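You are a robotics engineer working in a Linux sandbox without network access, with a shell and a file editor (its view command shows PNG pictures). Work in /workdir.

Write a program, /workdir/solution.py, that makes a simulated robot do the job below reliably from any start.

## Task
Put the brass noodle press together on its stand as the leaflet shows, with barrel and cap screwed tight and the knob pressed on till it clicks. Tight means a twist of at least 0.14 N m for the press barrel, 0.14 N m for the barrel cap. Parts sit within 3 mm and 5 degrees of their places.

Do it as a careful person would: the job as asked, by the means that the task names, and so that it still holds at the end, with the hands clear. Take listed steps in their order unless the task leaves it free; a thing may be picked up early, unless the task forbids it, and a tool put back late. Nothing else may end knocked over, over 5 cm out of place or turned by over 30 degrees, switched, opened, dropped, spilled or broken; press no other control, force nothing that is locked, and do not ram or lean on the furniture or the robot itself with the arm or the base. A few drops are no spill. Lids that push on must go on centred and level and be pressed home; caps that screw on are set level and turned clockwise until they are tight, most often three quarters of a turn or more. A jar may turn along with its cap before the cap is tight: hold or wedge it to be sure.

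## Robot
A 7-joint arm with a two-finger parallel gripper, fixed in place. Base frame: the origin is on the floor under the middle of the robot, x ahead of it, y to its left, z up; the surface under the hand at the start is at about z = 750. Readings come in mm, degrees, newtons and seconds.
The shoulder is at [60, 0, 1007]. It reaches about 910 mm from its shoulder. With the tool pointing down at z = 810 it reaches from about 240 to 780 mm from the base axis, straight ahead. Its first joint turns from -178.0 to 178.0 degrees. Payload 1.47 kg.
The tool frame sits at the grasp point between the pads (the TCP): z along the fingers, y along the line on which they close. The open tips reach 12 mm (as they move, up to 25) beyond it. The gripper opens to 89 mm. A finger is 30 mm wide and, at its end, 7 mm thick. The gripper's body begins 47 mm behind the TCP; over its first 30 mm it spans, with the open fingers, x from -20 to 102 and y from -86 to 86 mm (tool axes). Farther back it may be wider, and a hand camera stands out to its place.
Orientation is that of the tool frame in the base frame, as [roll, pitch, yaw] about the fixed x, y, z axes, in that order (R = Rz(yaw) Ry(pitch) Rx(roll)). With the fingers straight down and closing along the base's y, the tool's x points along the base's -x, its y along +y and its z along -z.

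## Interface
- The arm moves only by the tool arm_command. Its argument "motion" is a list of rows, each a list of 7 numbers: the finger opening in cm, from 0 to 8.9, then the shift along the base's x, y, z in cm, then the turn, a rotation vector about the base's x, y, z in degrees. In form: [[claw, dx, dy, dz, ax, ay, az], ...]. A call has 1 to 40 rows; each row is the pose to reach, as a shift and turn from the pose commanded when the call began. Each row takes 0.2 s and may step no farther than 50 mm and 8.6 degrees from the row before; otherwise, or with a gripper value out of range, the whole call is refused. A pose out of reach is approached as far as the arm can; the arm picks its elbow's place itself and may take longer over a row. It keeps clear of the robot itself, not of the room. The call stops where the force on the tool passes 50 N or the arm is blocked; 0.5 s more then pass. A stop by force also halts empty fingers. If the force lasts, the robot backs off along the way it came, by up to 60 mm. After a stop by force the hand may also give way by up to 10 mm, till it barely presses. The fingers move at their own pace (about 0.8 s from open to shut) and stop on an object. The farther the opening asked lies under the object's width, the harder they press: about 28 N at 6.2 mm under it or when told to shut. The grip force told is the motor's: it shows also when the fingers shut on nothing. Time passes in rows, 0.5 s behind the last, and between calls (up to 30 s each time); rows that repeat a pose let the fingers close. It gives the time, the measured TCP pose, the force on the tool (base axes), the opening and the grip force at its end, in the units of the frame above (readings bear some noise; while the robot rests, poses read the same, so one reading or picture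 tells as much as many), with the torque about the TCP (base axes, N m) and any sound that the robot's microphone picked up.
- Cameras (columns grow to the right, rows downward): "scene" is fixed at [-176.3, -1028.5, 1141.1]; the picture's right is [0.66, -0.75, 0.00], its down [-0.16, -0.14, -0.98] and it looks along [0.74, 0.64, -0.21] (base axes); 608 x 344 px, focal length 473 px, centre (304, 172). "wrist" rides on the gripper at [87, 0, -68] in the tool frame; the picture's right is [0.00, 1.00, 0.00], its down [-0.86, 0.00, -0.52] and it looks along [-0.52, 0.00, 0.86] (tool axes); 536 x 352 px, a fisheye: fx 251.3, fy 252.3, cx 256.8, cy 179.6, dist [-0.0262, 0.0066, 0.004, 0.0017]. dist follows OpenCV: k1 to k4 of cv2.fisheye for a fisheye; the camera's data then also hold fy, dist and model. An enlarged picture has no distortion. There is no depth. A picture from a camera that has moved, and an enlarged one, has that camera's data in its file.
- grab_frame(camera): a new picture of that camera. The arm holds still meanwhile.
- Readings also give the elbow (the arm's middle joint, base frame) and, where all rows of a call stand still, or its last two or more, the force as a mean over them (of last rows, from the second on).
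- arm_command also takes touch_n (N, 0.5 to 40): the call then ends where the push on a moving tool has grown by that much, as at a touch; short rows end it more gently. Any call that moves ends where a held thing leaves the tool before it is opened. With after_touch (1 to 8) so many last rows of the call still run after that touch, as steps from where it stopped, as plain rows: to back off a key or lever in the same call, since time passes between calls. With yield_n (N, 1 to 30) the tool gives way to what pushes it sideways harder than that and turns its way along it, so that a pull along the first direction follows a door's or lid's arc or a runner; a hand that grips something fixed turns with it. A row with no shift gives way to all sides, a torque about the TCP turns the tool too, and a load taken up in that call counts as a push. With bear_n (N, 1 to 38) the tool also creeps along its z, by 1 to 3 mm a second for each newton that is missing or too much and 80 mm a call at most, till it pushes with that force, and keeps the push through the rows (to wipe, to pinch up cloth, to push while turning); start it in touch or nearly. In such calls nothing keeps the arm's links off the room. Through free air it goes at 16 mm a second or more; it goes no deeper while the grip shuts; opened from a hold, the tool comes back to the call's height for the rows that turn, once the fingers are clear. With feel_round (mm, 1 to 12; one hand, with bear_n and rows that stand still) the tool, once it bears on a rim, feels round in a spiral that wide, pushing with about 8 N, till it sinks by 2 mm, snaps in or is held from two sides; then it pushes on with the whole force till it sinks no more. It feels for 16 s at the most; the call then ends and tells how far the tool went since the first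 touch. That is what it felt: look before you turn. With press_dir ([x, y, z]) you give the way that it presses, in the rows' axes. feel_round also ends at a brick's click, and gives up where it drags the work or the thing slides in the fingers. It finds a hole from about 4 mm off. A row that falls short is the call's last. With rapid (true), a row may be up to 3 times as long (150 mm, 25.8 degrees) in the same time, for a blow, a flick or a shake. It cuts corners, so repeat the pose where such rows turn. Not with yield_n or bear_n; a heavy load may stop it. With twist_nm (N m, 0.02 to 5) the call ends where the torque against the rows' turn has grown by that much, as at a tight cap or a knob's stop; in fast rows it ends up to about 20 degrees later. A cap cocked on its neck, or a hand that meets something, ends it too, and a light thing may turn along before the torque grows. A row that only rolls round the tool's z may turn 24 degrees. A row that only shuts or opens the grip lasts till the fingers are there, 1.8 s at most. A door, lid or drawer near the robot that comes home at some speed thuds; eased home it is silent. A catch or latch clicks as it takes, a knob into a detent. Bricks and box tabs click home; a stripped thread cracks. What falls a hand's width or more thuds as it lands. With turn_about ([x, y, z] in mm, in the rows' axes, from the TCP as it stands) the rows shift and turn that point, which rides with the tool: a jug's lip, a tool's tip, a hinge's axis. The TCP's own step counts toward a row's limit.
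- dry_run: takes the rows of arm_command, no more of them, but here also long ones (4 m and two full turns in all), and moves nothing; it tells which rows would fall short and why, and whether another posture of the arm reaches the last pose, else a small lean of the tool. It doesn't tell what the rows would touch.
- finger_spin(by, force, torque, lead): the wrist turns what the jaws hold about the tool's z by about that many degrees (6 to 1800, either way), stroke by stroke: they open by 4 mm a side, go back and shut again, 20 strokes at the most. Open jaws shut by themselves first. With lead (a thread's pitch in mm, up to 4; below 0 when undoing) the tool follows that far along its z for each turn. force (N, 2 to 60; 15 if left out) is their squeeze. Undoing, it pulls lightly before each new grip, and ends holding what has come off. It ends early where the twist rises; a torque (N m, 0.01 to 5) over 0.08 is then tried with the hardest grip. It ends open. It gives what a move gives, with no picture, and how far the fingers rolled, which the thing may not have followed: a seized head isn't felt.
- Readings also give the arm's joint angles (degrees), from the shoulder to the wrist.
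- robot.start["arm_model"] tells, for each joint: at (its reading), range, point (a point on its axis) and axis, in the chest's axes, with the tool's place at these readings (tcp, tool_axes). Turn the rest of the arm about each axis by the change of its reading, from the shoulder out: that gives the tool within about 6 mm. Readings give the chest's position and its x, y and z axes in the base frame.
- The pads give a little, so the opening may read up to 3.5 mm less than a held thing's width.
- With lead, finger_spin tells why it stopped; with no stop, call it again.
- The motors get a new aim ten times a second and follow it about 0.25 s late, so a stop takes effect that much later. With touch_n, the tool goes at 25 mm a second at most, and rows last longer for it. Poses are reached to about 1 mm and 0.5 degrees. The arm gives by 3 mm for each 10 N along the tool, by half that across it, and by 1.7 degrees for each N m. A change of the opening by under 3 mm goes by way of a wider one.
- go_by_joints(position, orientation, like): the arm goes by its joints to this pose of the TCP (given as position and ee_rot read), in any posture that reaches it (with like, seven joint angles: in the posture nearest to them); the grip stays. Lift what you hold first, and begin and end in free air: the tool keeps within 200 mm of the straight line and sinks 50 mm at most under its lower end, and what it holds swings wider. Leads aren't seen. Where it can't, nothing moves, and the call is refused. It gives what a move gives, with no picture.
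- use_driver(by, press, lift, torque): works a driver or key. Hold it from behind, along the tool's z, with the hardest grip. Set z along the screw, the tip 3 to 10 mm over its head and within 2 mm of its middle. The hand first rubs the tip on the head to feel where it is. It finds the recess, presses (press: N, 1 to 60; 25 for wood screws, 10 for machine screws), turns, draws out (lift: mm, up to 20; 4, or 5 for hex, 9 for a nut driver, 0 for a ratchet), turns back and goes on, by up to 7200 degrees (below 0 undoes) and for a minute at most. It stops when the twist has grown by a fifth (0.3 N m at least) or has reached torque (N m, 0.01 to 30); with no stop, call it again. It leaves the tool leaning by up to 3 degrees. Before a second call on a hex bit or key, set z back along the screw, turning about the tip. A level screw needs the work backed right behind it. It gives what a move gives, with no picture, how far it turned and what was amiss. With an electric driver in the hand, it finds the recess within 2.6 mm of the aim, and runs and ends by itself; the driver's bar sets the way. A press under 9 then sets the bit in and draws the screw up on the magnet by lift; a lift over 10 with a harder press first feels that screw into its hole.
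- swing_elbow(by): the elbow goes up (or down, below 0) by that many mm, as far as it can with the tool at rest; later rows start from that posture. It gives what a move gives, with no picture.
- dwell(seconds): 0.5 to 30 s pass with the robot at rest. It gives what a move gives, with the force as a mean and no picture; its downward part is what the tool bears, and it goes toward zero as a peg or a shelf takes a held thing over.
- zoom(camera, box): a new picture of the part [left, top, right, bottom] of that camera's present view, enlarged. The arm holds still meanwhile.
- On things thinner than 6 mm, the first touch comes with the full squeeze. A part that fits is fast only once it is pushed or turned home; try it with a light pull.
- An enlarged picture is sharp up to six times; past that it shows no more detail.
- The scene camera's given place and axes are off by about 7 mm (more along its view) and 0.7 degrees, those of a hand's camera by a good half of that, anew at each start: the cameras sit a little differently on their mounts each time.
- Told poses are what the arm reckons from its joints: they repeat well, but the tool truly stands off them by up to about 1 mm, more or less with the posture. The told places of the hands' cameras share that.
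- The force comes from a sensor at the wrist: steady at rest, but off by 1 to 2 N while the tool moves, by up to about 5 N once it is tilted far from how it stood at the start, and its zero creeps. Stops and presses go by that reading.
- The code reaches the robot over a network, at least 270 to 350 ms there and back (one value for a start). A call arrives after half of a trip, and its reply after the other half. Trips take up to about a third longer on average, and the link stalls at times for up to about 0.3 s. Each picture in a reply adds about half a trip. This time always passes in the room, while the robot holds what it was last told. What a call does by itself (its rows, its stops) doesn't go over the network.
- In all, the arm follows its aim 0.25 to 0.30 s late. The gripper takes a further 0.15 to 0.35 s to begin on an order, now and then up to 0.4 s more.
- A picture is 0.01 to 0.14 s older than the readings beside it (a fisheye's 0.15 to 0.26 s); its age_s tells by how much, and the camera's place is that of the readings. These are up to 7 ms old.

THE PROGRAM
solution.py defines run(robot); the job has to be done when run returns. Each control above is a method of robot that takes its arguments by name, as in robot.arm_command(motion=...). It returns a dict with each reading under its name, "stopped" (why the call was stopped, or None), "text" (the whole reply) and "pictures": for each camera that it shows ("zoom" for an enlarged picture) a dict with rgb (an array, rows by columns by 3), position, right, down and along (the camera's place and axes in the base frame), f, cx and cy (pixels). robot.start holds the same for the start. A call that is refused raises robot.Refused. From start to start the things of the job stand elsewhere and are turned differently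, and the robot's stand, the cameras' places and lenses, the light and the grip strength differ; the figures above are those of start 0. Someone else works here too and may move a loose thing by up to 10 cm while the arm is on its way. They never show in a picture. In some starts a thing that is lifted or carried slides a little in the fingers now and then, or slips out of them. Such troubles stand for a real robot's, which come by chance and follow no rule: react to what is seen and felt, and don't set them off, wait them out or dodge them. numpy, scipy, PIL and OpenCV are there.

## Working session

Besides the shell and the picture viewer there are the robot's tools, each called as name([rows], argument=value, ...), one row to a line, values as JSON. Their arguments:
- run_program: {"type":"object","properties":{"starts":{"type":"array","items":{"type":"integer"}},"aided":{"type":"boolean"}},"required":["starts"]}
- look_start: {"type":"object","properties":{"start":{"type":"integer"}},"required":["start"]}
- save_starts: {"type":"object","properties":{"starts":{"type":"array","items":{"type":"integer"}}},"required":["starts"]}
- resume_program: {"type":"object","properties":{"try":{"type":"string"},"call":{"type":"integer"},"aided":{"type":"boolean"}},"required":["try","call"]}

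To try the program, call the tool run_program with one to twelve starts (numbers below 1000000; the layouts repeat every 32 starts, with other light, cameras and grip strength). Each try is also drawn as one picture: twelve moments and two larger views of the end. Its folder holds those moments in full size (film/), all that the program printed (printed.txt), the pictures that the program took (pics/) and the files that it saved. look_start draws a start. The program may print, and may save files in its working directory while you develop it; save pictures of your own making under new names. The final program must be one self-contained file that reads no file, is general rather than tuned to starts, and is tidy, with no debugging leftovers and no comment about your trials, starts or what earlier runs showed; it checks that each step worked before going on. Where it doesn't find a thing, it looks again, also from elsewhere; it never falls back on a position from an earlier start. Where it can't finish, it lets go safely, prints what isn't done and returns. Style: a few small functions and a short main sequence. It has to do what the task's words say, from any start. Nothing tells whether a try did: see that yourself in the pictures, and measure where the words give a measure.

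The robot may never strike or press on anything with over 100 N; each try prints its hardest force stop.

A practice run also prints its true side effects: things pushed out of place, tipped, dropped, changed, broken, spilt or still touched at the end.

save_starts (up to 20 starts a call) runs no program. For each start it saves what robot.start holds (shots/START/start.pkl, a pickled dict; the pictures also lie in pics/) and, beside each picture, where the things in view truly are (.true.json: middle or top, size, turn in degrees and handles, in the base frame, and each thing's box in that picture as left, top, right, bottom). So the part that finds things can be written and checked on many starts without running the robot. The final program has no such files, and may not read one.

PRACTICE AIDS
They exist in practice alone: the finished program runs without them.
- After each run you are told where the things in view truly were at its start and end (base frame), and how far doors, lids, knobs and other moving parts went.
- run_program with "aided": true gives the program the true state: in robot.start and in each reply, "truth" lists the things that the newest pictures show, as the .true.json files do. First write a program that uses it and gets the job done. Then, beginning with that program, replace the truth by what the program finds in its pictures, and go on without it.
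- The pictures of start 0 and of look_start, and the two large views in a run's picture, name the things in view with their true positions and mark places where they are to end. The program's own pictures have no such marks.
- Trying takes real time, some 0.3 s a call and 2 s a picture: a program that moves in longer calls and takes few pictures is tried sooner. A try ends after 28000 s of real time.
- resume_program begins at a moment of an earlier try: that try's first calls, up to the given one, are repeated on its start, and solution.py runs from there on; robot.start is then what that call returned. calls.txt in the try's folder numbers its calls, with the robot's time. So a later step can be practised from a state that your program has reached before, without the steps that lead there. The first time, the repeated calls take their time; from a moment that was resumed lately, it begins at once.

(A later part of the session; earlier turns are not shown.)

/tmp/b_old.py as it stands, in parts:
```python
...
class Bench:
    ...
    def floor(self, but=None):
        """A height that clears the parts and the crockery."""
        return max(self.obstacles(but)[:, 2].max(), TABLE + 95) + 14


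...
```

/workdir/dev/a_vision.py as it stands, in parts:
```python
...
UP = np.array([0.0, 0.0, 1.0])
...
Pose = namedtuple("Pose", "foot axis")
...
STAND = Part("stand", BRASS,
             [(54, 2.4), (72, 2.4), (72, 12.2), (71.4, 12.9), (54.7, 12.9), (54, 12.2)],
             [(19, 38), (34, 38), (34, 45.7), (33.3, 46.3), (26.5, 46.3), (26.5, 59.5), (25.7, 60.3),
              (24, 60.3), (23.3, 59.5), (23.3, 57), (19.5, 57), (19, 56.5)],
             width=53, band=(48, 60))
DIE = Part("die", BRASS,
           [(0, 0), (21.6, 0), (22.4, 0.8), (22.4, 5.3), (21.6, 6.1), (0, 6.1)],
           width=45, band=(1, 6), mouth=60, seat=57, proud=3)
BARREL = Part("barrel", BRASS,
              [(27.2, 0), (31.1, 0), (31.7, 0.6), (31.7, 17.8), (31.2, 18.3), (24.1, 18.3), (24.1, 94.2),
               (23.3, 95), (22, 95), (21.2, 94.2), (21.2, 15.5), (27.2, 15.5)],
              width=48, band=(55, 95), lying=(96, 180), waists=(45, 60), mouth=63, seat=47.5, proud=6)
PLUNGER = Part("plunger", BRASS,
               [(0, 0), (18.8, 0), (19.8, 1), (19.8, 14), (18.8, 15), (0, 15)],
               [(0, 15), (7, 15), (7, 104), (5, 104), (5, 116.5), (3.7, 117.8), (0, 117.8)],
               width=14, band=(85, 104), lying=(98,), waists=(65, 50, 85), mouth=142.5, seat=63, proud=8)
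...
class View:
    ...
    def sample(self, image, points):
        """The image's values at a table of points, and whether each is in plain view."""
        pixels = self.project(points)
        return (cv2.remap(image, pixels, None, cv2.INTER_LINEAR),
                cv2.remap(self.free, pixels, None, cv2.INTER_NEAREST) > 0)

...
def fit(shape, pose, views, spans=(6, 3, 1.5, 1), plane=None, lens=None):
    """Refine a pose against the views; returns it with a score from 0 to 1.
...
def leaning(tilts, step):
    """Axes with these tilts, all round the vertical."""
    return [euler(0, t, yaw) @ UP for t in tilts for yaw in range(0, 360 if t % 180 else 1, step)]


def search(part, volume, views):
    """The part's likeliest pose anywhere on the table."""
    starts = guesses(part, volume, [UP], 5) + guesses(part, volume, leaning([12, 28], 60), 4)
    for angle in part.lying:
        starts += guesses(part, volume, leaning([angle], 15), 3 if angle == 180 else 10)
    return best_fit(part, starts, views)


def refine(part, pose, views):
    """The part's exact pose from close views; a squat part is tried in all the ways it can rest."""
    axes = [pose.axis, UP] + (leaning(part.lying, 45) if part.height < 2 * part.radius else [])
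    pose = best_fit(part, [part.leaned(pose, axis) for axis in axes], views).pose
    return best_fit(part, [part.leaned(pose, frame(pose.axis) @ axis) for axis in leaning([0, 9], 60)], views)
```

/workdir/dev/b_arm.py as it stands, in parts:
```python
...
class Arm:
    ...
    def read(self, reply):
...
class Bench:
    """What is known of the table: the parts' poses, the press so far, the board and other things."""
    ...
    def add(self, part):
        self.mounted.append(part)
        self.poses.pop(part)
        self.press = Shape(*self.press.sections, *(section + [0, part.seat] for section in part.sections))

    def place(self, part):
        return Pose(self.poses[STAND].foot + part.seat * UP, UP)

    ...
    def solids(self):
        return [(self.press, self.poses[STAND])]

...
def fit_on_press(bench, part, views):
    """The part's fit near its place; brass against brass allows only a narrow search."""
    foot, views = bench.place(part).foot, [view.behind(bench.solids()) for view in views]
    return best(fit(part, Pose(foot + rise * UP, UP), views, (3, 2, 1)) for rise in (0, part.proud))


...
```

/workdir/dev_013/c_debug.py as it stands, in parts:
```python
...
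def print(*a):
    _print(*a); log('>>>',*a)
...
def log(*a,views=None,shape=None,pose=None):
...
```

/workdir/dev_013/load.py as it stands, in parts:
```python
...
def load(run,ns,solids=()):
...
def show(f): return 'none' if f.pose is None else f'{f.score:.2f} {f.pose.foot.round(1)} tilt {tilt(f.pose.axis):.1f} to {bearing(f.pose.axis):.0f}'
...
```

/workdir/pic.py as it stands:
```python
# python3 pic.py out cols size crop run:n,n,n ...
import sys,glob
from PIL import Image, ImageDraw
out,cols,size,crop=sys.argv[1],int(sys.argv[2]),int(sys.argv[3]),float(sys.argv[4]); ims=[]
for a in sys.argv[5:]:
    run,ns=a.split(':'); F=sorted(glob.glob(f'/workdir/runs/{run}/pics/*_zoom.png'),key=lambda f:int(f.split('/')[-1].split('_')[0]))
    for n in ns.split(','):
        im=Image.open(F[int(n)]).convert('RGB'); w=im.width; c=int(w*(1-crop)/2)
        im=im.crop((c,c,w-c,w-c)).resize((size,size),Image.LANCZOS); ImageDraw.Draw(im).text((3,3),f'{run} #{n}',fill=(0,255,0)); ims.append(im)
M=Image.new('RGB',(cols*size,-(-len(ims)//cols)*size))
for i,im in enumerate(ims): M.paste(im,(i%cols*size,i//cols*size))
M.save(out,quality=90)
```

```bash
cd /workdir; cat > /tmp/drops.py <<'E'
import sys,re,glob,numpy as np
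for f in sorted(sum((glob.glob(f'/workdir/runs/{r}_start*/log.txt') for r in sys.argv[1:]),[])):
    L=open(f).read().split('\n'); st=np.array(re.search(r'\[(.*?)\]',L[0]).group(1).split(),float); print(f[14:25],st[:2].round())
    for i,l in enumerate(L):
        if 'TEST DROP' in l:
            n=l.split()[3]; p=np.array(re.search(r'\[(.*?)\]',l).group(1).split(),float); s=[x for x in L[i:] if 'survey '+n in x][0]
            m=re.search(r'\[(.*?)\]',s); q=np.array(m.group(1).split(),float) if m else p*0
            print('  ',n,p[:2],'h',int(p[2]-750),'to stand',int(np.hypot(*(p-st)[:2])),l.split(']')[1],'->',s.split(n)[1],'moved',int(np.hypot(*(p-q)[:2])))
E
python3 /tmp/drops.py 016; sed -n '/TEST DROP barrel/,/TEST DROP plunger/p' runs/016_start43/log.txt | grep -v "survey [cp]" | cut -c1-170 | head -70
```

```text
016_start32 [ 573. -381.]
   die [ 512. -314.] h 72 to stand 90  9 15 ->  0.60 [ 498.9 -305.5  750.6] tilt 0.3 to -43 moved 15
   barrel [ 508. -329.] h 75 to stand 83  11 15 ->  0.41 [ 472.5 -288.2  781.9] tilt 92.4 to 149 moved 54
   plunger [598. -90.] h 28 to stand 292  10 28 ->  0.50 [595.1 -89.1 761. ] tilt 0.4 to 35 moved 3
   cap [ 427. -318.] h 28 to stand 159  3 14 ->  0.51 [ 435.2 -319.5  750.6] tilt 1.0 to -158 moved 8
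   knob [ 532. -285.] h 146 to stand 104  12 19 ->  0.08 [ 854.6 -239.   797.5] tilt 37.3 to -2 moved 325
016_start33 [ 573. -392.]
   die [ 510. -275.] h 59 to stand 133  12 19 ->  0.54 [ 514.1 -275.3  750.7] tilt 1.4 to 33 moved 4
   barrel [ 528. -382.] h 75 to stand 46  15 17 ->  0.36 [ 536.8 -380.2  794.5] tilt 103.6 to 178 moved 8
   plunger [511.  -2.] h 55 to stand 395  5 25 ->  0.47 [510.6  -8.6 761.2] tilt 0.3 to 111 moved 6
   cap [ 503. -264.] h 80 to stand 146  11 20 ->  0.41 [ 495.5 -257.7  750.6] tilt 3.3 to 93 moved 9
   knob [ 508. -109.] h 28 to stand 290  4 21 ->  0.32 [ 509.4 -112.3  757.6] tilt 7.5 to -175 moved 3
016_start37 [ 572. -315.]
   die [ 562. -262.] h 129 to stand 53  14 19 ->  0.00 [ 804.1 -368.1  817.4] tilt 21.6 to 12 moved 264
016_start38 [ 526. -443.]
   die [ 463. -279.] h 28 to stand 175  6 15 ->  0.62 [ 462.2 -274.6  750.6] tilt 2.3 to 148 moved 4
   barrel [ 510. -418.] h 75 to stand 29  8 12 ->  0.17 [ 509.9 -404.9  754.9] tilt 7.0 to -131 moved 13
016_start39 [ 521. -403.]
   die [ 497. -266.] h 91 to stand 139  16 23 ->  0.62 [ 484.3 -255.   750.9] tilt 0.1 to -104 moved 16
   barrel [ 485. -378.] h 75 to stand 43  12 15 ->  0.51 [ 448.7 -493.1  782.9] tilt 95.8 to -152 moved 120
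   plunger [ 513. -255.] h 28 to stand 148  11 22 ->  0.54 [ 508.1 -250.3  751.2] tilt 0.1 to 144 moved 6
   cap [522. -99.] h 29 to stand 304  13 29 ->  0.64 [523.6 -79.2 759.4] tilt 2.7 to -22 moved 19
   knob [ 460. -328.] h 147 to stand 96  20 27 ->  0.44 [ 459.1 -208.9  759.1] tilt 65.1 to -89 moved 119
016_start41 [ 621. -336.]
   die [ 562. -291.] h 72 to stand 73  11 16 ->  0.51 [ 534.2 -294.4  750.6] tilt 1.4 to -131 moved 28
   barrel [ 581. -357.] h 75 to stand 45  18 19 ->  0.37 [ 572.3 -372.2  797.7] tilt 105.9 to -177 moved 17
   plunger [ 567. -133.] h 28 to stand 209  11 24 ->  0.43 [ 564.4 -130.   760.4] tilt 0.2 to -123 moved 3
   cap [ 561. -307.] h 193 to stand 66  23 26 ->  0.17 [ 776.6 -369.2  809.9] tilt 10.9 to -67 moved 224
016_start43 [ 515. -438.]
   die [ 482. -363.] h 72 to stand 81  10 15 ->  0.54 [ 480.7 -377.1  763.3] tilt 0.4 to 33 moved 14
   barrel [ 506. -176.] h 48 to stand 261  12 27 ->  0.46 [ 508.5 -178.   763. ] tilt 7.8 to 63 moved 3
   plunger [ 464. -216.] h 107 to stand 227  10 17 ->  0.23 [423.4 -37.9 752.1] tilt 15.2 to 20 moved 182
016_start47 [ 517. -332.]
   die [ 456. -219.] h 59 to stand 128  6 13 ->  0.53 [ 454.9 -233.7  750.1] tilt 0.9 to 18 moved 14
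   barrel [ 526. -181.] h 44 to stand 151  2 11 ->  0.49 [ 522.8 -184.5  759.3] tilt 0.1 to -113 moved 4
   plunger [517.  16.] h 55 to stand 348  6 26 ->  0.39 [508.  -13.3 778.6] tilt 97.8 to -106 moved 30
   cap [ 476. -350.] h 193 to stand 44  20 21 ->  0.49 [ 653.6 -398.7  772.6] tilt 177.0 to 1 moved 184
   knob [ 476. -350.] h 181 to stand 44  23 25 ->  0.33 [ 821.9 -192.6  788. ] tilt 41.2 to -19 moved 380
364 TEST DROP barrel [ 506. -176.  798.] 12 27
368 >>> Setback: test drop of the barrel.
452 stand 0.49 [ 515.1 -437.4  750. ] tilt 0.0 to 30 [-1.32  1.69 -5.72] [-0.28  0.35  0.15]
452 survey barrel 0.46 [ 508.5 -178.   763. ] tilt 7.8 to 63
452 survey knob 0.37 [ 423.4 -198.5  748.5] tilt 11.5 to 115
494 locate barrel 0.51 [ 508.3 -178.1  762.3] tilt 7.7 to 63 #66
494 offset barrel [ -1.1 270.7 -36.1] 7.7
494 grip barrel cost 1 bite 20.0 yaw 80 slant 0 rest 0
505 last look barrel 0.59 [ 508.1 -177.9  762.3] tilt 7.7 to 63 #69
516 press 0.51 [ 514.  -438.4  750. ] tilt 0.0 to 30 #70
516 hold barrel 0.54 [-1.9  0.  77.2] tilt 179.8 to -0 was [-0.4 -0.  77.7] 0.54 #71
516    taken [-0.4  0.  75. ] 0.1
521 insert barrel proud 15.2
531    ! stopped in row 5: it sank and bears again, or is held from two sides; the commanded pose is now the measured one
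532 insert barrel proud 9.0
551 insert barrel proud 9.3
552    short by 4.2 [-19.7, 40.5, -34.8, 78.8, 23.7, 68.5, -73.3] 
554    short by 3.2 [-20.3, 35.3, -36.5, 86.0, 21.9, 65.6, -76.6] 
554 press 0.08 [ 508.8 -437.5  750. ] tilt 0.0 to 28 #72
554 >>> Setback: the stand is not where it was.
559    ! stopped in row 13: the held thing left the tool; the commanded pose is now the measured one
559 >>> Setback: the barrel slipped out of the fingers.
630 stand 0.40 [ 479.  -310.8  750. ] tilt 0.0 to -81 [-0.96  1.81 -5.49] [-0.23  0.3   0.05]
630 survey barrel 0.28 [ 478.9 -311.1  796.9] tilt 0.4 to 95
630 survey knob 0.33 [ 421.7 -193.7  748.9] tilt 2.9 to -115
666 press 0.45 [ 479. -311.  750.] tilt 0.0 to -78 #87
666 locate barrel 0.26 [ 479.  -312.4  796.2] tilt 1.4 to 102 #87
666 offset barrel [-0.5  0.9 -1.3] 1.4
676 >>> Setback: the fingers met something above the barrel.
749 stand 0.39 [ 479.2 -310.9  750. ] tilt 0.0 to -106 [-1.18  2.58 -5.38] [-0.12  0.36  0.05]
749 survey barrel 0.28 [ 479.3 -311.3  796.8] tilt 0.5 to 100
749 survey knob 0.32 [ 422.3 -194.   748.7] tilt 3.1 to -139
786 press 0.43 [ 479.1 -311.   750. ] tilt 0.0 to -105 #104
786 locate barrel 0.26 [ 479.1 -312.9  795.9] tilt 1.4 to 101 #104
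786 offset barrel [-0.5  0.3 -1.6] 1.4
796 >>> Setback: the fingers met something above the barrel.
880 stand 0.41 [ 479.2 -310.9  750. ] tilt 0.0 to -121 [-0.81  1.45 -5.49] [-0.31  0.29  0.09]
880 survey barrel 0.27 [ 479.4 -310.9  796.2] tilt 0.2 to 138
880 survey knob 0.33 [ 422.5 -194.7  749. ] tilt 2.7 to 178
912 press 0.43 [ 479.4 -310.7  750. ] tilt 0.0 to -111 #124
912 locate barrel 0.26 [ 479.2 -312.4  796.3] tilt 1.5 to 102 #124
912 offset barrel [-0.7  0.8 -1.3] 1.5
918 >>> Setback: the fingers met something above the barrel.
988 stand 0.40 [ 479.  -310.8  750. ] tilt 0.0 to -95 [-0.79  1.34 -5.38] [-0.33  0.3   0.04]
988 survey barrel 0.27 [ 479.4 -311.2  796.9] tilt 0.6 to 124
988 survey knob 0.32 [ 422.2 -193.2  748.4] tilt 5.2 to -118
1023 press 0.41 [ 479.1 -310.9  750. ] tilt 0.0 to -94 #141
1023 locate barrel 0.27 [ 479.  -312.6  796.3] tilt 1.5 to 103 #141
1023 offset barrel [-0.6  0.7 -1.2] 1.5
1032 >>> Setback: the fingers met something above the barrel.
1105 stand 0.40 [ 479.  -310.8  750. ] tilt 0.0 to -119 [-1.12  2.13 -5.4 ] [-0.21  0.34  0.  ]
1105 survey barrel 0.29 [ 479.7 -311.7  797.3] tilt 1.1 to 118
1105 survey knob 0.32 [ 422.7 -194.4  748.8] tilt 3.5 to -170
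1132 press 0.41 [ 479.1 -310.8  750. ] tilt 0.0 to -119 #158
1132 locate barrel 0.28 [ 478.4 -311.8  797. ] tilt 1.1 to 97 #158
1132 offset barrel [-0.9  0.8 -0.5] 1.1
1142 >>> Setback: the fingers met something above the barrel.
1227 stand 0.40 [ 479.2 -311.   750. ] tilt 0.0 to -160 [-1.17  1.5  -5.5 ] [-0.29  0.32  0.14]
1227 survey barrel 0.48 [ 479.3 -310.8  803.4] tilt 0.2 to 162
1227 survey knob 0.33 [ 421.9 -194.4  748.8] tilt 0.5 to 164
1267 press 0.43 [ 479.1 -310.9  750. ] tilt 0.0 to -157 #178
1267 locate barrel 0.52 [ 479.1 -310.8  803.5] tilt 0.2 to 73 #178
1267 offset barrel [-0.   0.3  6. ] 0.2
1307    ! fingers rolled: 540.0
1350    ! fingers rolled: 540.0
1366    ! fingers rolled: 41.0 stopped: the twist at the wrist rose to the torque asked for
1378 press 0.40 [ 479.2 -310.8  750. ] tilt 0.0 to -124 #181
1378 locate barrel 0.51 [ 478.8 -310.9  797.2] tilt 0.1 to 24 #181
1378 offset barrel [-0.2 -0.  -0.3] 0.1
1391 locate plunger 0.41 [ 584.5 -127.1  758.7] tilt 0.3 to 41 #184
```

```bash
cd /workdir && sed -n '/TEST DROP barrel/,$p' runs/016_start38/log.txt | grep "barrel" | cut -c1-170 | head -12; grep -B3 "did not get" runs/016_start41/log.txt | cut -c1-200
```

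```text
316 TEST DROP barrel [ 510. -418.  825.] 8 12
319 >>> Setback: test drop of the barrel.
404 survey barrel 0.17 [ 509.9 -404.9  754.9] tilt 7.0 to -131
446 locate barrel 0.00 [ 504.5 -406.3  742.4] tilt 5.3 to -105 #62
446 >>> Setback: the barrel is not where it was.
519 survey barrel 0.21 [ 510.  -420.1  835.6] tilt 99.1 to -43
553 locate barrel 0.21 [ 515.2 -416.   832.1] tilt 104.4 to -56 #79
553 >>> Setback: the barrel is not where it was.
625 survey barrel 0.20 [ 528.1 -430.9  832.5] tilt 101.2 to -98
661 locate barrel 0.22 [ 507.8 -480.7  781.2] tilt 17.2 to 36 #96
661 >>> Setback: the barrel is not where it was.
749 survey barrel 0.17 [ 510.3 -405.1  754.6] tilt 6.7 to -149
1522 offset cap [149.8 -20.5 -52.7] 20.2
1522 grip cap cost 516 bite 6.5 yaw -2 slant 0 rest 0
1537    short by 12.5 [-22.3, 56.7, 3.1, 41.2, -14.9, 98.1, 10.5] 
1537 >>> Setback: the arm did not get through.
1543    short by 12.6 [-22.2, 51.8, 3.2, 39.7, -13.9, 105.3, 8.6] 
1543 >>> Setback: the arm did not get through.
```

```bash
cd /workdir && python3 pic.py /tmp/p.png 5 380 1 016_start43:70,71,72,87,88 016_start38:62,63,64,79,80; awk '$1>514 && $1<566' runs/016_start43/trace.txt | cut -c1-200; awk '$1>665 && $1<682' runs/016_start43/trace.txt | cut -c1-200; sed -n '/TEST DROP cap/,$p' runs/016_start47/log.txt | grep -v "survey knob" | cut -c1-150 | head -48
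```

```text
516.1 [474.4, -449.1, 902.1] [180.0, -0.3, 16.4] F [1.8, 1.0, -6.5] M [-0.14, 0.19, 0.0] o 48.1 27.8 J [-18, 37, -40, 85, 25, 67, -78] []
519.4 [513.1, -439.0, 895.9] [-180.0, 0.4, 15.6] F [0.3, 0.2, -6.4] M [-0.01, 0.06, 0.01] o 48.1 27.8 J [-18, 41, -38, 78, 26, 69, -74] []
521.0 [512.7, -439.1, 887.6] [179.9, 0.3, 15.6] F [0.1, 0.0, -5.2] M [0.02, 0.03, 0.01] o 48.1 27.6 J [-18, 42, -38, 80, 26, 68, -74] ["stopped in row 4: the force on the tool changed by as much as wa
530.8 [514.5, -436.7, 881.5] [-179.6, -0.1, 16.5] F [2.6, -1.2, -4.9] M [0.07, 0.01, -0.02] o 48.1 28.0 J [-18, 42, -36, 80, 26, 67, -75] ['stopped in row 5: it sank and bears again, or is held from t
532.0 [514.5, -436.7, 881.5] [-179.6, -0.2, 16.5] F [1.5, -0.7, -4.4] M [0.05, 0.01, -0.03] o 48.1 27.6 J [-19, 41, -36, 80, 26, 67, -75] ["stopped in row 2: the force on the tool changed by as much a
549.5 [510.7, -433.8, 881.8] [-179.3, 0.0, 13.3] F [-5.8, -4.1, -2.6] M [-0.26, 0.03, -0.01] o 48.1 27.4 J [-19, 40, -36, 81, 25, 67, -71] []
550.8 [510.8, -433.8, 881.8] [-179.4, 0.4, 13.7] F [2.1, -1.9, -3.5] M [-0.13, -0.03, -0.01] o 48.1 27.5 J [-19, 41, -36, 81, 24, 67, -71] ["stopped in row 3: the force on the tool changed by as much 
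552.1 [514.8, -436.3, 891.4] [-179.4, 0.0, 16.3] F [0.7, 2.4, -13.7] M [0.05, -0.04, 0.02] o 47.1 26.0 J [-20, 40, -35, 79, 24, 68, -73] []
554.2 [470.6, -453.2, 902.2] [179.5, 0.1, 15.9] F [2.2, -0.8, -14.6] M [-0.05, 0.14, 0.03] o 46.7 25.3 J [-20, 35, -36, 86, 22, 66, -77] []
558.9 [496.9, -251.7, 855.1] [179.1, 0.6, 45.8] F [0.8, 1.2, -0.6] M [-0.11, 0.07, -0.01] o 5.3 2.6 J [1, 16, -32, 119, 11, 47, -83] ['stopped in row 13: the held thing left the tool; the commanded po
560.8 [495.2, -252.9, 854.3] [179.3, 0.7, 45.6] F [0.5, 0.1, -0.6] M [-0.01, 0.08, 0.0] o 17.9 0.0 J [1, 16, -32, 119, 11, 47, -83] []
562.9 [495.1, -252.5, 929.7] [179.1, 0.9, 45.7] F [0.4, 0.2, -0.8] M [-0.03, 0.05, 0.01] o 17.9 0.1 J [2, 9, -33, 114, 5, 58, -79] []
666.4 [458.0, -320.4, 965.1] [179.8, 0.0, -156.8] F [0.4, 0.5, -0.5] M [-0.07, 0.06, 0.0] o 88.8 0.0 J [12, 14, -55, 107, 12, 66, 109] []
672.4 [474.0, -312.6, 927.2] [179.9, -0.1, -21.5] F [0.3, 0.2, -0.4] M [-0.02, 0.04, -0.01] o 60.7 0.1 J [-6, 13, -34, 110, 8, 59, -22] []
674.6 [478.8, -310.6, 924.3] [179.8, 0.0, 23.6] F [0.4, 0.4, -0.1] M [-0.06, 0.07, -0.01] o 60.7 0.0 J [-11, 13, -28, 109, 7, 59, -65] []
676.1 [478.8, -310.7, 919.7] [179.9, 0.0, 23.5] F [-0.2, 0.6, 0.6] M [-0.02, 0.06, 0.0] o 61.2 0.0 J [-11, 14, -28, 110, 7, 58, -65] ["stopped in row 3: the force on the tool changed by as much as was
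677.7 [478.8, -310.7, 919.7] [179.8, 0.0, 23.5] F [0.3, 0.6, -0.4] M [-0.09, 0.04, 0.0] o 74.1 0.1 J [-11, 14, -28, 110, 7, 58, -65] []
679.0 [478.8, -310.4, 929.9] [179.8, 0.0, 23.5] F [0.2, 0.4, -0.5] M [-0.06, 0.03, -0.01] o 74.1 0.0 J [-11, 13, -28, 109, 7, 60, -65] []
1106 TEST DROP cap [ 476. -350.  943.] 20 21
1111    ! heard: thud
1111 >>> Setback: test drop of the cap.
1183 stand 0.51 [ 516.9 -332.   750. ] tilt 0.0 to -100 [ 1.5  -2.75  2.82] [ 0.09 -0.08 -0.06]
1183 survey cap 0.49 [ 653.6 -398.7  772.6] tilt 177.0 to 1
1207 locate cap 0.57 [ 654.  -399.   773.5] tilt 179.6 to -54 #161
1207 offset cap [ 137.1  -67.1 -139. ] 179.6
1207 grip cap cost 341 bite 8.1 yaw -126 slant -165 rest 90
1221 last look cap 0.49 [ 653.8 -399.5  773.1] tilt 179.6 to -54 #164
1242 set down [430. -63. 790.] 1.4
1260 locate cap 0.04 [437.7 -50.8 786.6] tilt 98.7 to 148 #165
1260 >>> Setback: the cap is not where it was.
1301    short by 4.5 [-175.4, -51.2, 89.8, 58.3, 55.8, 109.3, -17.5] 
1330 stand 0.49 [ 517.2 -332.1  750. ] tilt 0.0 to -138 [ 1.34 -2.83  2.61] [ 0.11 -0.09 -0.07]
1330 survey cap 0.52 [438.5   2.1 781.8] tilt 176.2 to -171
1355 locate cap 0.61 [438.3   1.9 781.2] tilt 179.7 to 104 #182
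1355 offset cap [ -79.   334.1 -131.3] 179.7
1355 grip cap cost 318 bite 8.1 yaw 59 slant -165 rest 90
1367 last look cap 0.58 [438.8   1.7 781. ] tilt 179.7 to 104 #185
1381 set down [450. -82. 790.] -0.4
1398 locate cap 0.62 [449.2 -77.2 785.9] tilt 90.0 to 80 #186
1398 offset cap [ -65.2  270.7 -110.6] 90.0
1398 grip cap cost 271 bite 10 yaw 89 slant -70 rest 90
1414 last look cap 0.68 [449.7 -77.3 785.9] tilt 90.0 to 80 #189
1433 set down [ 526. -122.  798.] -0.6
1449 locate cap 0.57 [ 534.2 -111.2  786.1] tilt 90.3 to -130 #190
1449 offset cap [   6.7  208.6 -110.5] 90.3
1449 grip cap cost 268 bite 10 yaw -115 slant -55 rest 90
1465 last look cap 0.63 [ 534.5 -111.3  786.3] tilt 90.3 to -130 #193
1477 >>> Setback: the cap slipped out of the fingers.
1562 stand 0.51 [ 516.9 -332.   750. ] tilt 0.0 to -78 [ 1.53 -3.26  2.63] [ 0.03 -0.12 -0.01]
1562 survey cap 0.53 [437.  -63.3 759.4] tilt 3.3 to 29
1590 locate cap 0.66 [437.7 -63.5 759. ] tilt 0.3 to -53 #211
1590 offset cap [ -79.1  268.4 -121.5] 0.3
1590 grip cap cost 9 bite 6.5 yaw 55 slant 0 rest 0
1606 last look cap 0.66 [438.7 -63.1 759. ] tilt 0.0 to -137 #214
1616 press 0.51 [ 517.2 -331.9  750. ] tilt 0.0 to -66 #215
1616 hold cap 0.43 [-1.2 -0.  26.8] tilt 179.0 to 0 was [-0.3 -0.  25.1] 0.43 #216
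1616    taken [-0.3 -0.  26. ] -0.0
1623 insert cap proud 6.2
1639 press 0.44 [ 516.9 -331.9  750. ] tilt 0.0 to -66 #217
1639 locate cap 0.57 [ 517.1 -332.3  886.3] tilt 1.9 to 125 #217
1639 offset cap [-0.1  0.   5.8] 1.9
1682    ! fingers rolled: 540.0
1731    ! fingers rolled: 496.0 stopped: the twist at the wrist rose to the torque asked for
1744 press 0.45 [ 517.1 -332.   750. ] tilt 0.0 to -70 #220
1744 locate cap 0.57 [ 517.1 -332.3  880.3] tilt 1.4 to 30 #220
1744 offset cap [ 0.3 -0.  -0.2] 1.4
```

View /tmp/p.png

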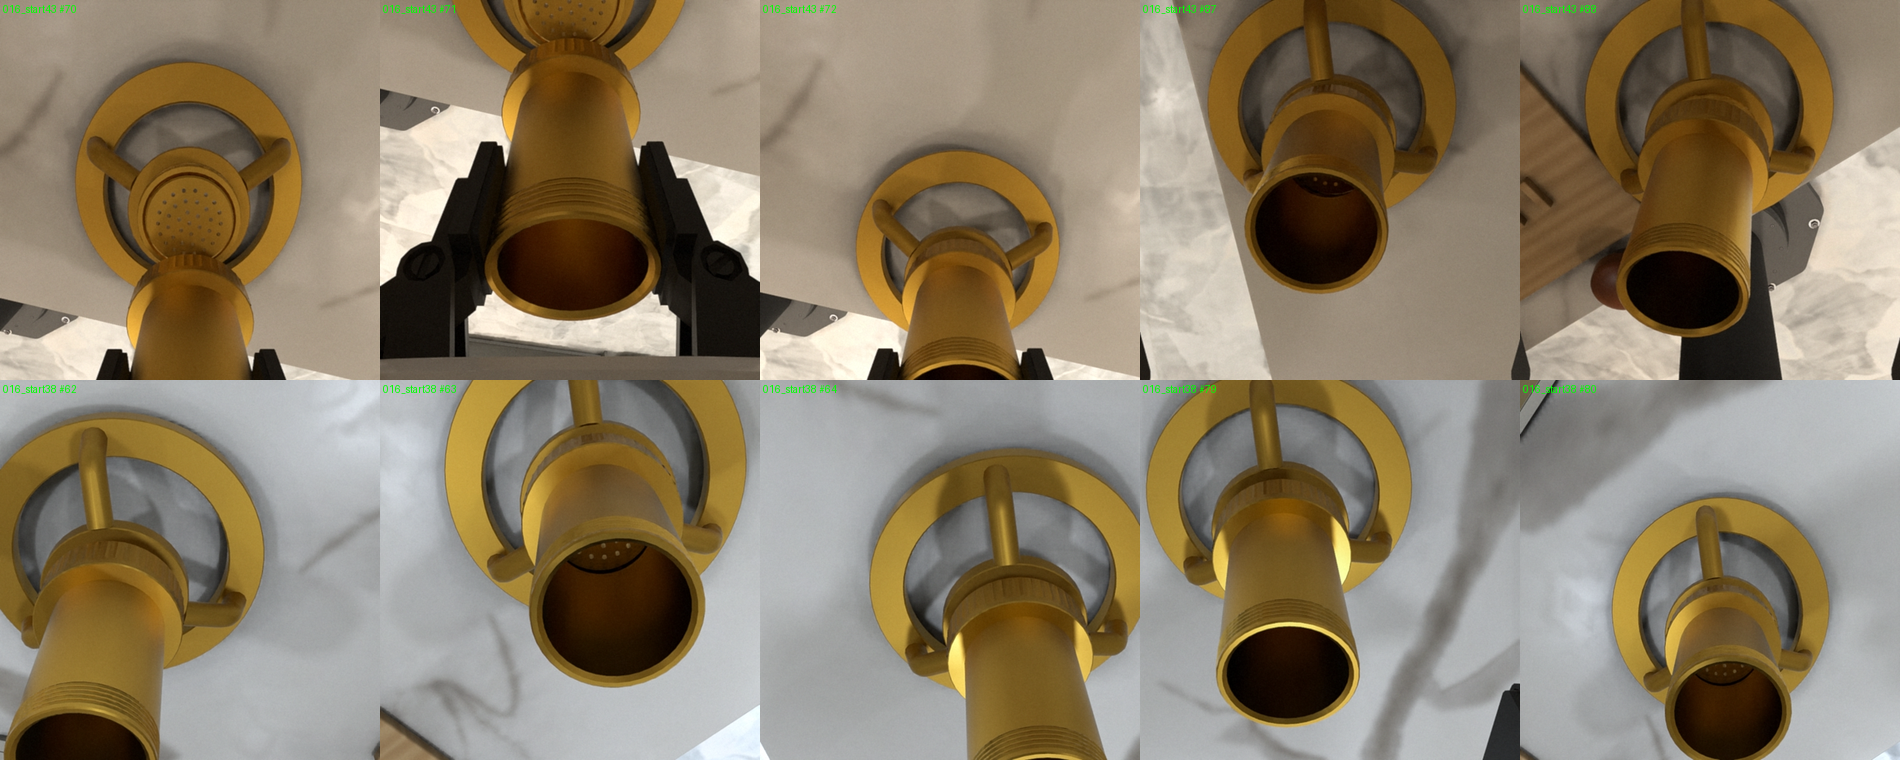

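```bash
cd /workdir
cat > /tmp/t.py <<'E'
exec(open('/workdir/dev/load.py').read())
import re
def mk(st,parts):
    b=Bench(); b.poses[STAND]=Pose(np.array(st,float),UP)
    for p in parts: b.poses[p]=None; b.add(p)
    return b
b=mk([479,-311,750],[DIE]); V=load('016_start43',[87,88,89],b.solids()); foot=b.place(BARREL).foot+6*UP
for ax in leaning([0,5],60): print(show(fit(BARREL,Pose(foot,ax),V,(3,2,1))),'|',show(fit(BARREL,Pose(foot,ax),V,(6,4,3,2,1))))
print('refine',show(refine(BARREL,Pose(foot,UP),V)))
def rod(V,pose):
    z=np.arange(60,118,6.); pts=(pose.foot+z[:,None]*pose.axis)[None]
    return np.mean([v.sample(v.classes,pts)[0][0,:,0] for v in V],0).round(1)
b=mk([615.6,-348.9,750],[DIE,BARREL])
for n in (153,170,190,207): V=load('011_start3',[n,n+1,n+2],b.solids()); f=fit_on_press(b,PLUNGER,V); print('absent',show(f),rod(V,f.pose))
for n in (139,156): V=load('011_start3',[n+14]+list(range(n,n+14)),b.solids())[1:]; f=fit_on_press(b,PLUNGER,V); print('absent wide',show(f),rod(V,f.pose))
for run in ['013_start34','013_start35','013_start36','013_start40','013_start42','013_start46','012_start11','012_start3','012_start8']:
    L=open(f'/workdir/runs/{run}/log.txt').read().split('\n'); i=[k for k,l in enumerate(L) if 'insert plunger' in l][-1]
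    st=np.array(re.search(r'\[(.*?)\]',L[i+1]).group(1).split(),float); n=int(L[i+1].split('#')[1]); b=mk(st,[DIE,BARREL])
    V=load(run,[n,n+1,n+2],b.solids()); f=fit_on_press(b,PLUNGER,V); print('present',show(f),rod(V,f.pose))
E
python3 /tmp/t.py; grep -h "locate cap\|locate knob\|locate plunger" runs/016_start{41,32,47,43}/log.txt | awk '$4<0.34' | cut -c1-90; grep -n "^2[0-9][0-9] 66[0-9]" runs/016_start43/calls.txt
```

```text
0.25 [ 478.7 -311.8  802.9] tilt 0.7 to 67 | 0.28 [ 476.7 -313.4  798.7] tilt 3.7 to 84
0.24 [ 478.8 -311.4  802.9] tilt 5.1 to 3 | 0.25 [ 477.2 -313.5  800.3] tilt 6.4 to 19
0.28 [ 478.7 -310.5  802.8] tilt 5.0 to 61 | 0.43 [ 477.3 -308.4  804.7] tilt 6.5 to 91
0.34 [ 478.8 -310.7  801.6] tilt 5.9 to 116 | 0.52 [ 478.1 -308.4  806.9] tilt 8.0 to 104
0.25 [ 477.6 -312.   803.9] tilt 4.1 to 171 | 0.27 [ 475.8 -313.6  798.3] tilt 4.6 to 121
0.24 [ 477.8 -311.2  803.6] tilt 4.5 to -112 | 0.25 [ 475.8 -311.3  802.9] tilt 3.5 to -95
0.24 [ 478.8 -311.3  802.8] tilt 5.0 to -59 | 0.23 [ 476.9 -312.1  801.5] tilt 5.1 to -42
refine 0.52 [ 478.2 -308.4  806.9] tilt 8.0 to 105
absent 0.33 [ 615.  -349.4  812.5] tilt 0.3 to 67 [1.  1.  1.  1.  1.  0.8 0.4 0.4 1.  0.3]
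absent 0.34 [ 614.7 -348.9  814.9] tilt 0.5 to -26 [1.  1.  1.  1.  1.  0.8 0.7 0.3 0.8 0.4]
absent 0.33 [ 614.7 -348.9  814.1] tilt 0.7 to -13 [1.  1.  1.  1.  1.  0.9 0.6 0.4 1.  0.3]
absent 0.34 [ 616.  -350.   813.2] tilt 0.9 to 125 [1.  1.  1.  1.  1.  0.8 0.3 0.3 1.  0.3]
absent wide 0.39 [ 614.7 -348.2  814.2] tilt 1.2 to -36 [0.3 0.2 0.2 0.2 0.1 0.2 0.4 0.2 0.1 0.1]
absent wide 0.38 [ 614.8 -348.9  812.9] tilt 0.4 to 15 [0.4 0.4 0.4 0.3 0.2 0.1 0.1 0.4 0.2 0.1]
present 0.45 [ 669.3 -245.3  812.3] tilt 0.2 to -143 [0.1 0.  0.  0.  0.  0.  0.  0.  0.  0. ]
present 0.49 [ 624.1 -334.8  811.9] tilt 0.4 to -167 [0. 0. 0. 0. 0. 0. 0. 0. 0. 0.]
present 0.45 [ 559.4 -244.4  812.9] tilt 0.1 to -170 [0. 0. 0. 0. 0. 0. 0. 0. 0. 0.]
present 0.53 [ 590.5 -322.4  812.2] tilt 0.1 to 23 [0. 0. 0. 0. 0. 0. 0. 0. 0. 0.]
present 0.46 [ 582.2 -291.6  812.5] tilt 0.1 to -12 [0. 0. 0. 0. 0. 0. 0. 0. 0. 0.]
present 0.50 [ 568.4 -336.9  811.6] tilt 0.3 to -179 [0. 0. 0. 0. 0. 0. 0. 0. 0. 0.]
present 0.34 [ 514.7 -437.8  812.4] tilt 0.5 to 74 [0.1 0.  0.  0.  0.  0.  0.  0.  0.  0. ]
present 0.40 [ 622.8 -334.   813.1] tilt 0.7 to -154 [0. 0. 0. 0. 0. 0. 0. 0. 0. 0.]
present 0.52 [ 592.7 -322.6  812.8] tilt 0.2 to -161 [0.2 0.  0.  0.  0.  0.  0.  0.  0.  0. ]
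723 locate plunger 0.32 [616.2 104.6 759.8] tilt 0.5 to 34 #84
1031 locate cap 0.21 [ 797.9 -359.4  811.9] tilt 98.0 to -148 #129
1217 locate cap 0.29 [ 766.  -357.9  849.1] tilt 161.3 to 168 #163
1334 locate cap 0.23 [ 822.2 -367.7  782.3] tilt 10.6 to 14 #181
1522 locate cap 0.28 [ 764.7 -357.4  828.7] tilt 20.2 to 14 #215
1735 locate cap 0.19 [ 603.5 -301.1  780.3] tilt 89.6 to 128 #249
1366 locate knob 0.15 [ 749.  -553.6  801.5] tilt 30.3 to -5 #172
1457 locate knob 0.09 [ 850.5 -239.3  819.7] tilt 18.6 to -4 #189
1716 locate knob 0.05 [ 863.7 -235.4  793. ] tilt 36.6 to -21 #237
1898 locate knob 0.14 [ 956.5 -193.3  813.5] tilt 140.3 to 142 #271
1989 locate knob 0.05 [ 864.2 -236.1  792.9] tilt 35.4 to -21 #288
907 locate plunger 0.21 [ 418.6 -152.8  763.7] tilt 17.8 to -20 #114
1260 locate cap 0.04 [437.7 -50.8 786.6] tilt 98.7 to 148 #165
1875 locate knob 0.24 [ 814.2 -195.5  804. ] tilt 26.8 to 17 #241
1963 locate knob 0.32 [ 795.  -181.   822.9] tilt 26.9 to -22 #258
2082 locate knob 0.33 [ 794.3 -192.5  821.8] tilt 26.6 to 3 #279
2192 locate knob 0.25 [ 799.6 -192.2  819.3] tilt 22.5 to 2 #297
2281 locate knob 0.30 [ 795.2 -189.5  821.5] tilt 26.2 to -3 #314
2403 locate knob 0.33 [ 793.7 -191.5  822.3] tilt 26.7 to 2 #335
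2513 locate knob 0.27 [ 796.1 -188.6  820.6] tilt 25.7 to -4 #353
2619 locate knob 0.31 [ 797.3 -177.6  821.8] tilt 26.8 to -29 #371
2743 locate knob 0.31 [ 794.1 -187.3  822.3] tilt 26.6 to -9 #392
1514 locate plunger 0.21 [428.3 -37.8 750.8] tilt 13.5 to 123 #202
1612 locate plunger 0.22 [ 784.6 -457.6  814.3] tilt 3.6 to 25 #219
1727 locate plunger 0.19 [428.5 -37.8 751. ] tilt 13.7 to 124 #239
1824 locate plunger 0.18 [438.5 -38.5 761.2] tilt 5.8 to 7 #256
1922 locate plunger 0.25 [ 783.4 -457.   815. ] tilt 7.3 to 92 #273
2053 locate plunger 0.29 [ 783.7 -450.5  812.6] tilt 4.1 to 108 #294
2171 locate plunger 0.20 [426.  -36.8 749. ] tilt 6.8 to 75 #312
2270 locate plunger 0.21 [ 797.5 -459.6  804.3] tilt 13.7 to -108 #329
2387 locate plunger 0.19 [441.4 -50.  758.6] tilt 5.4 to -149 #349
236:236 661.9 s arm_command
237:237 662.1 s zoom
238:238 666.4 s arm_command
239:239 666.8 s zoom
```

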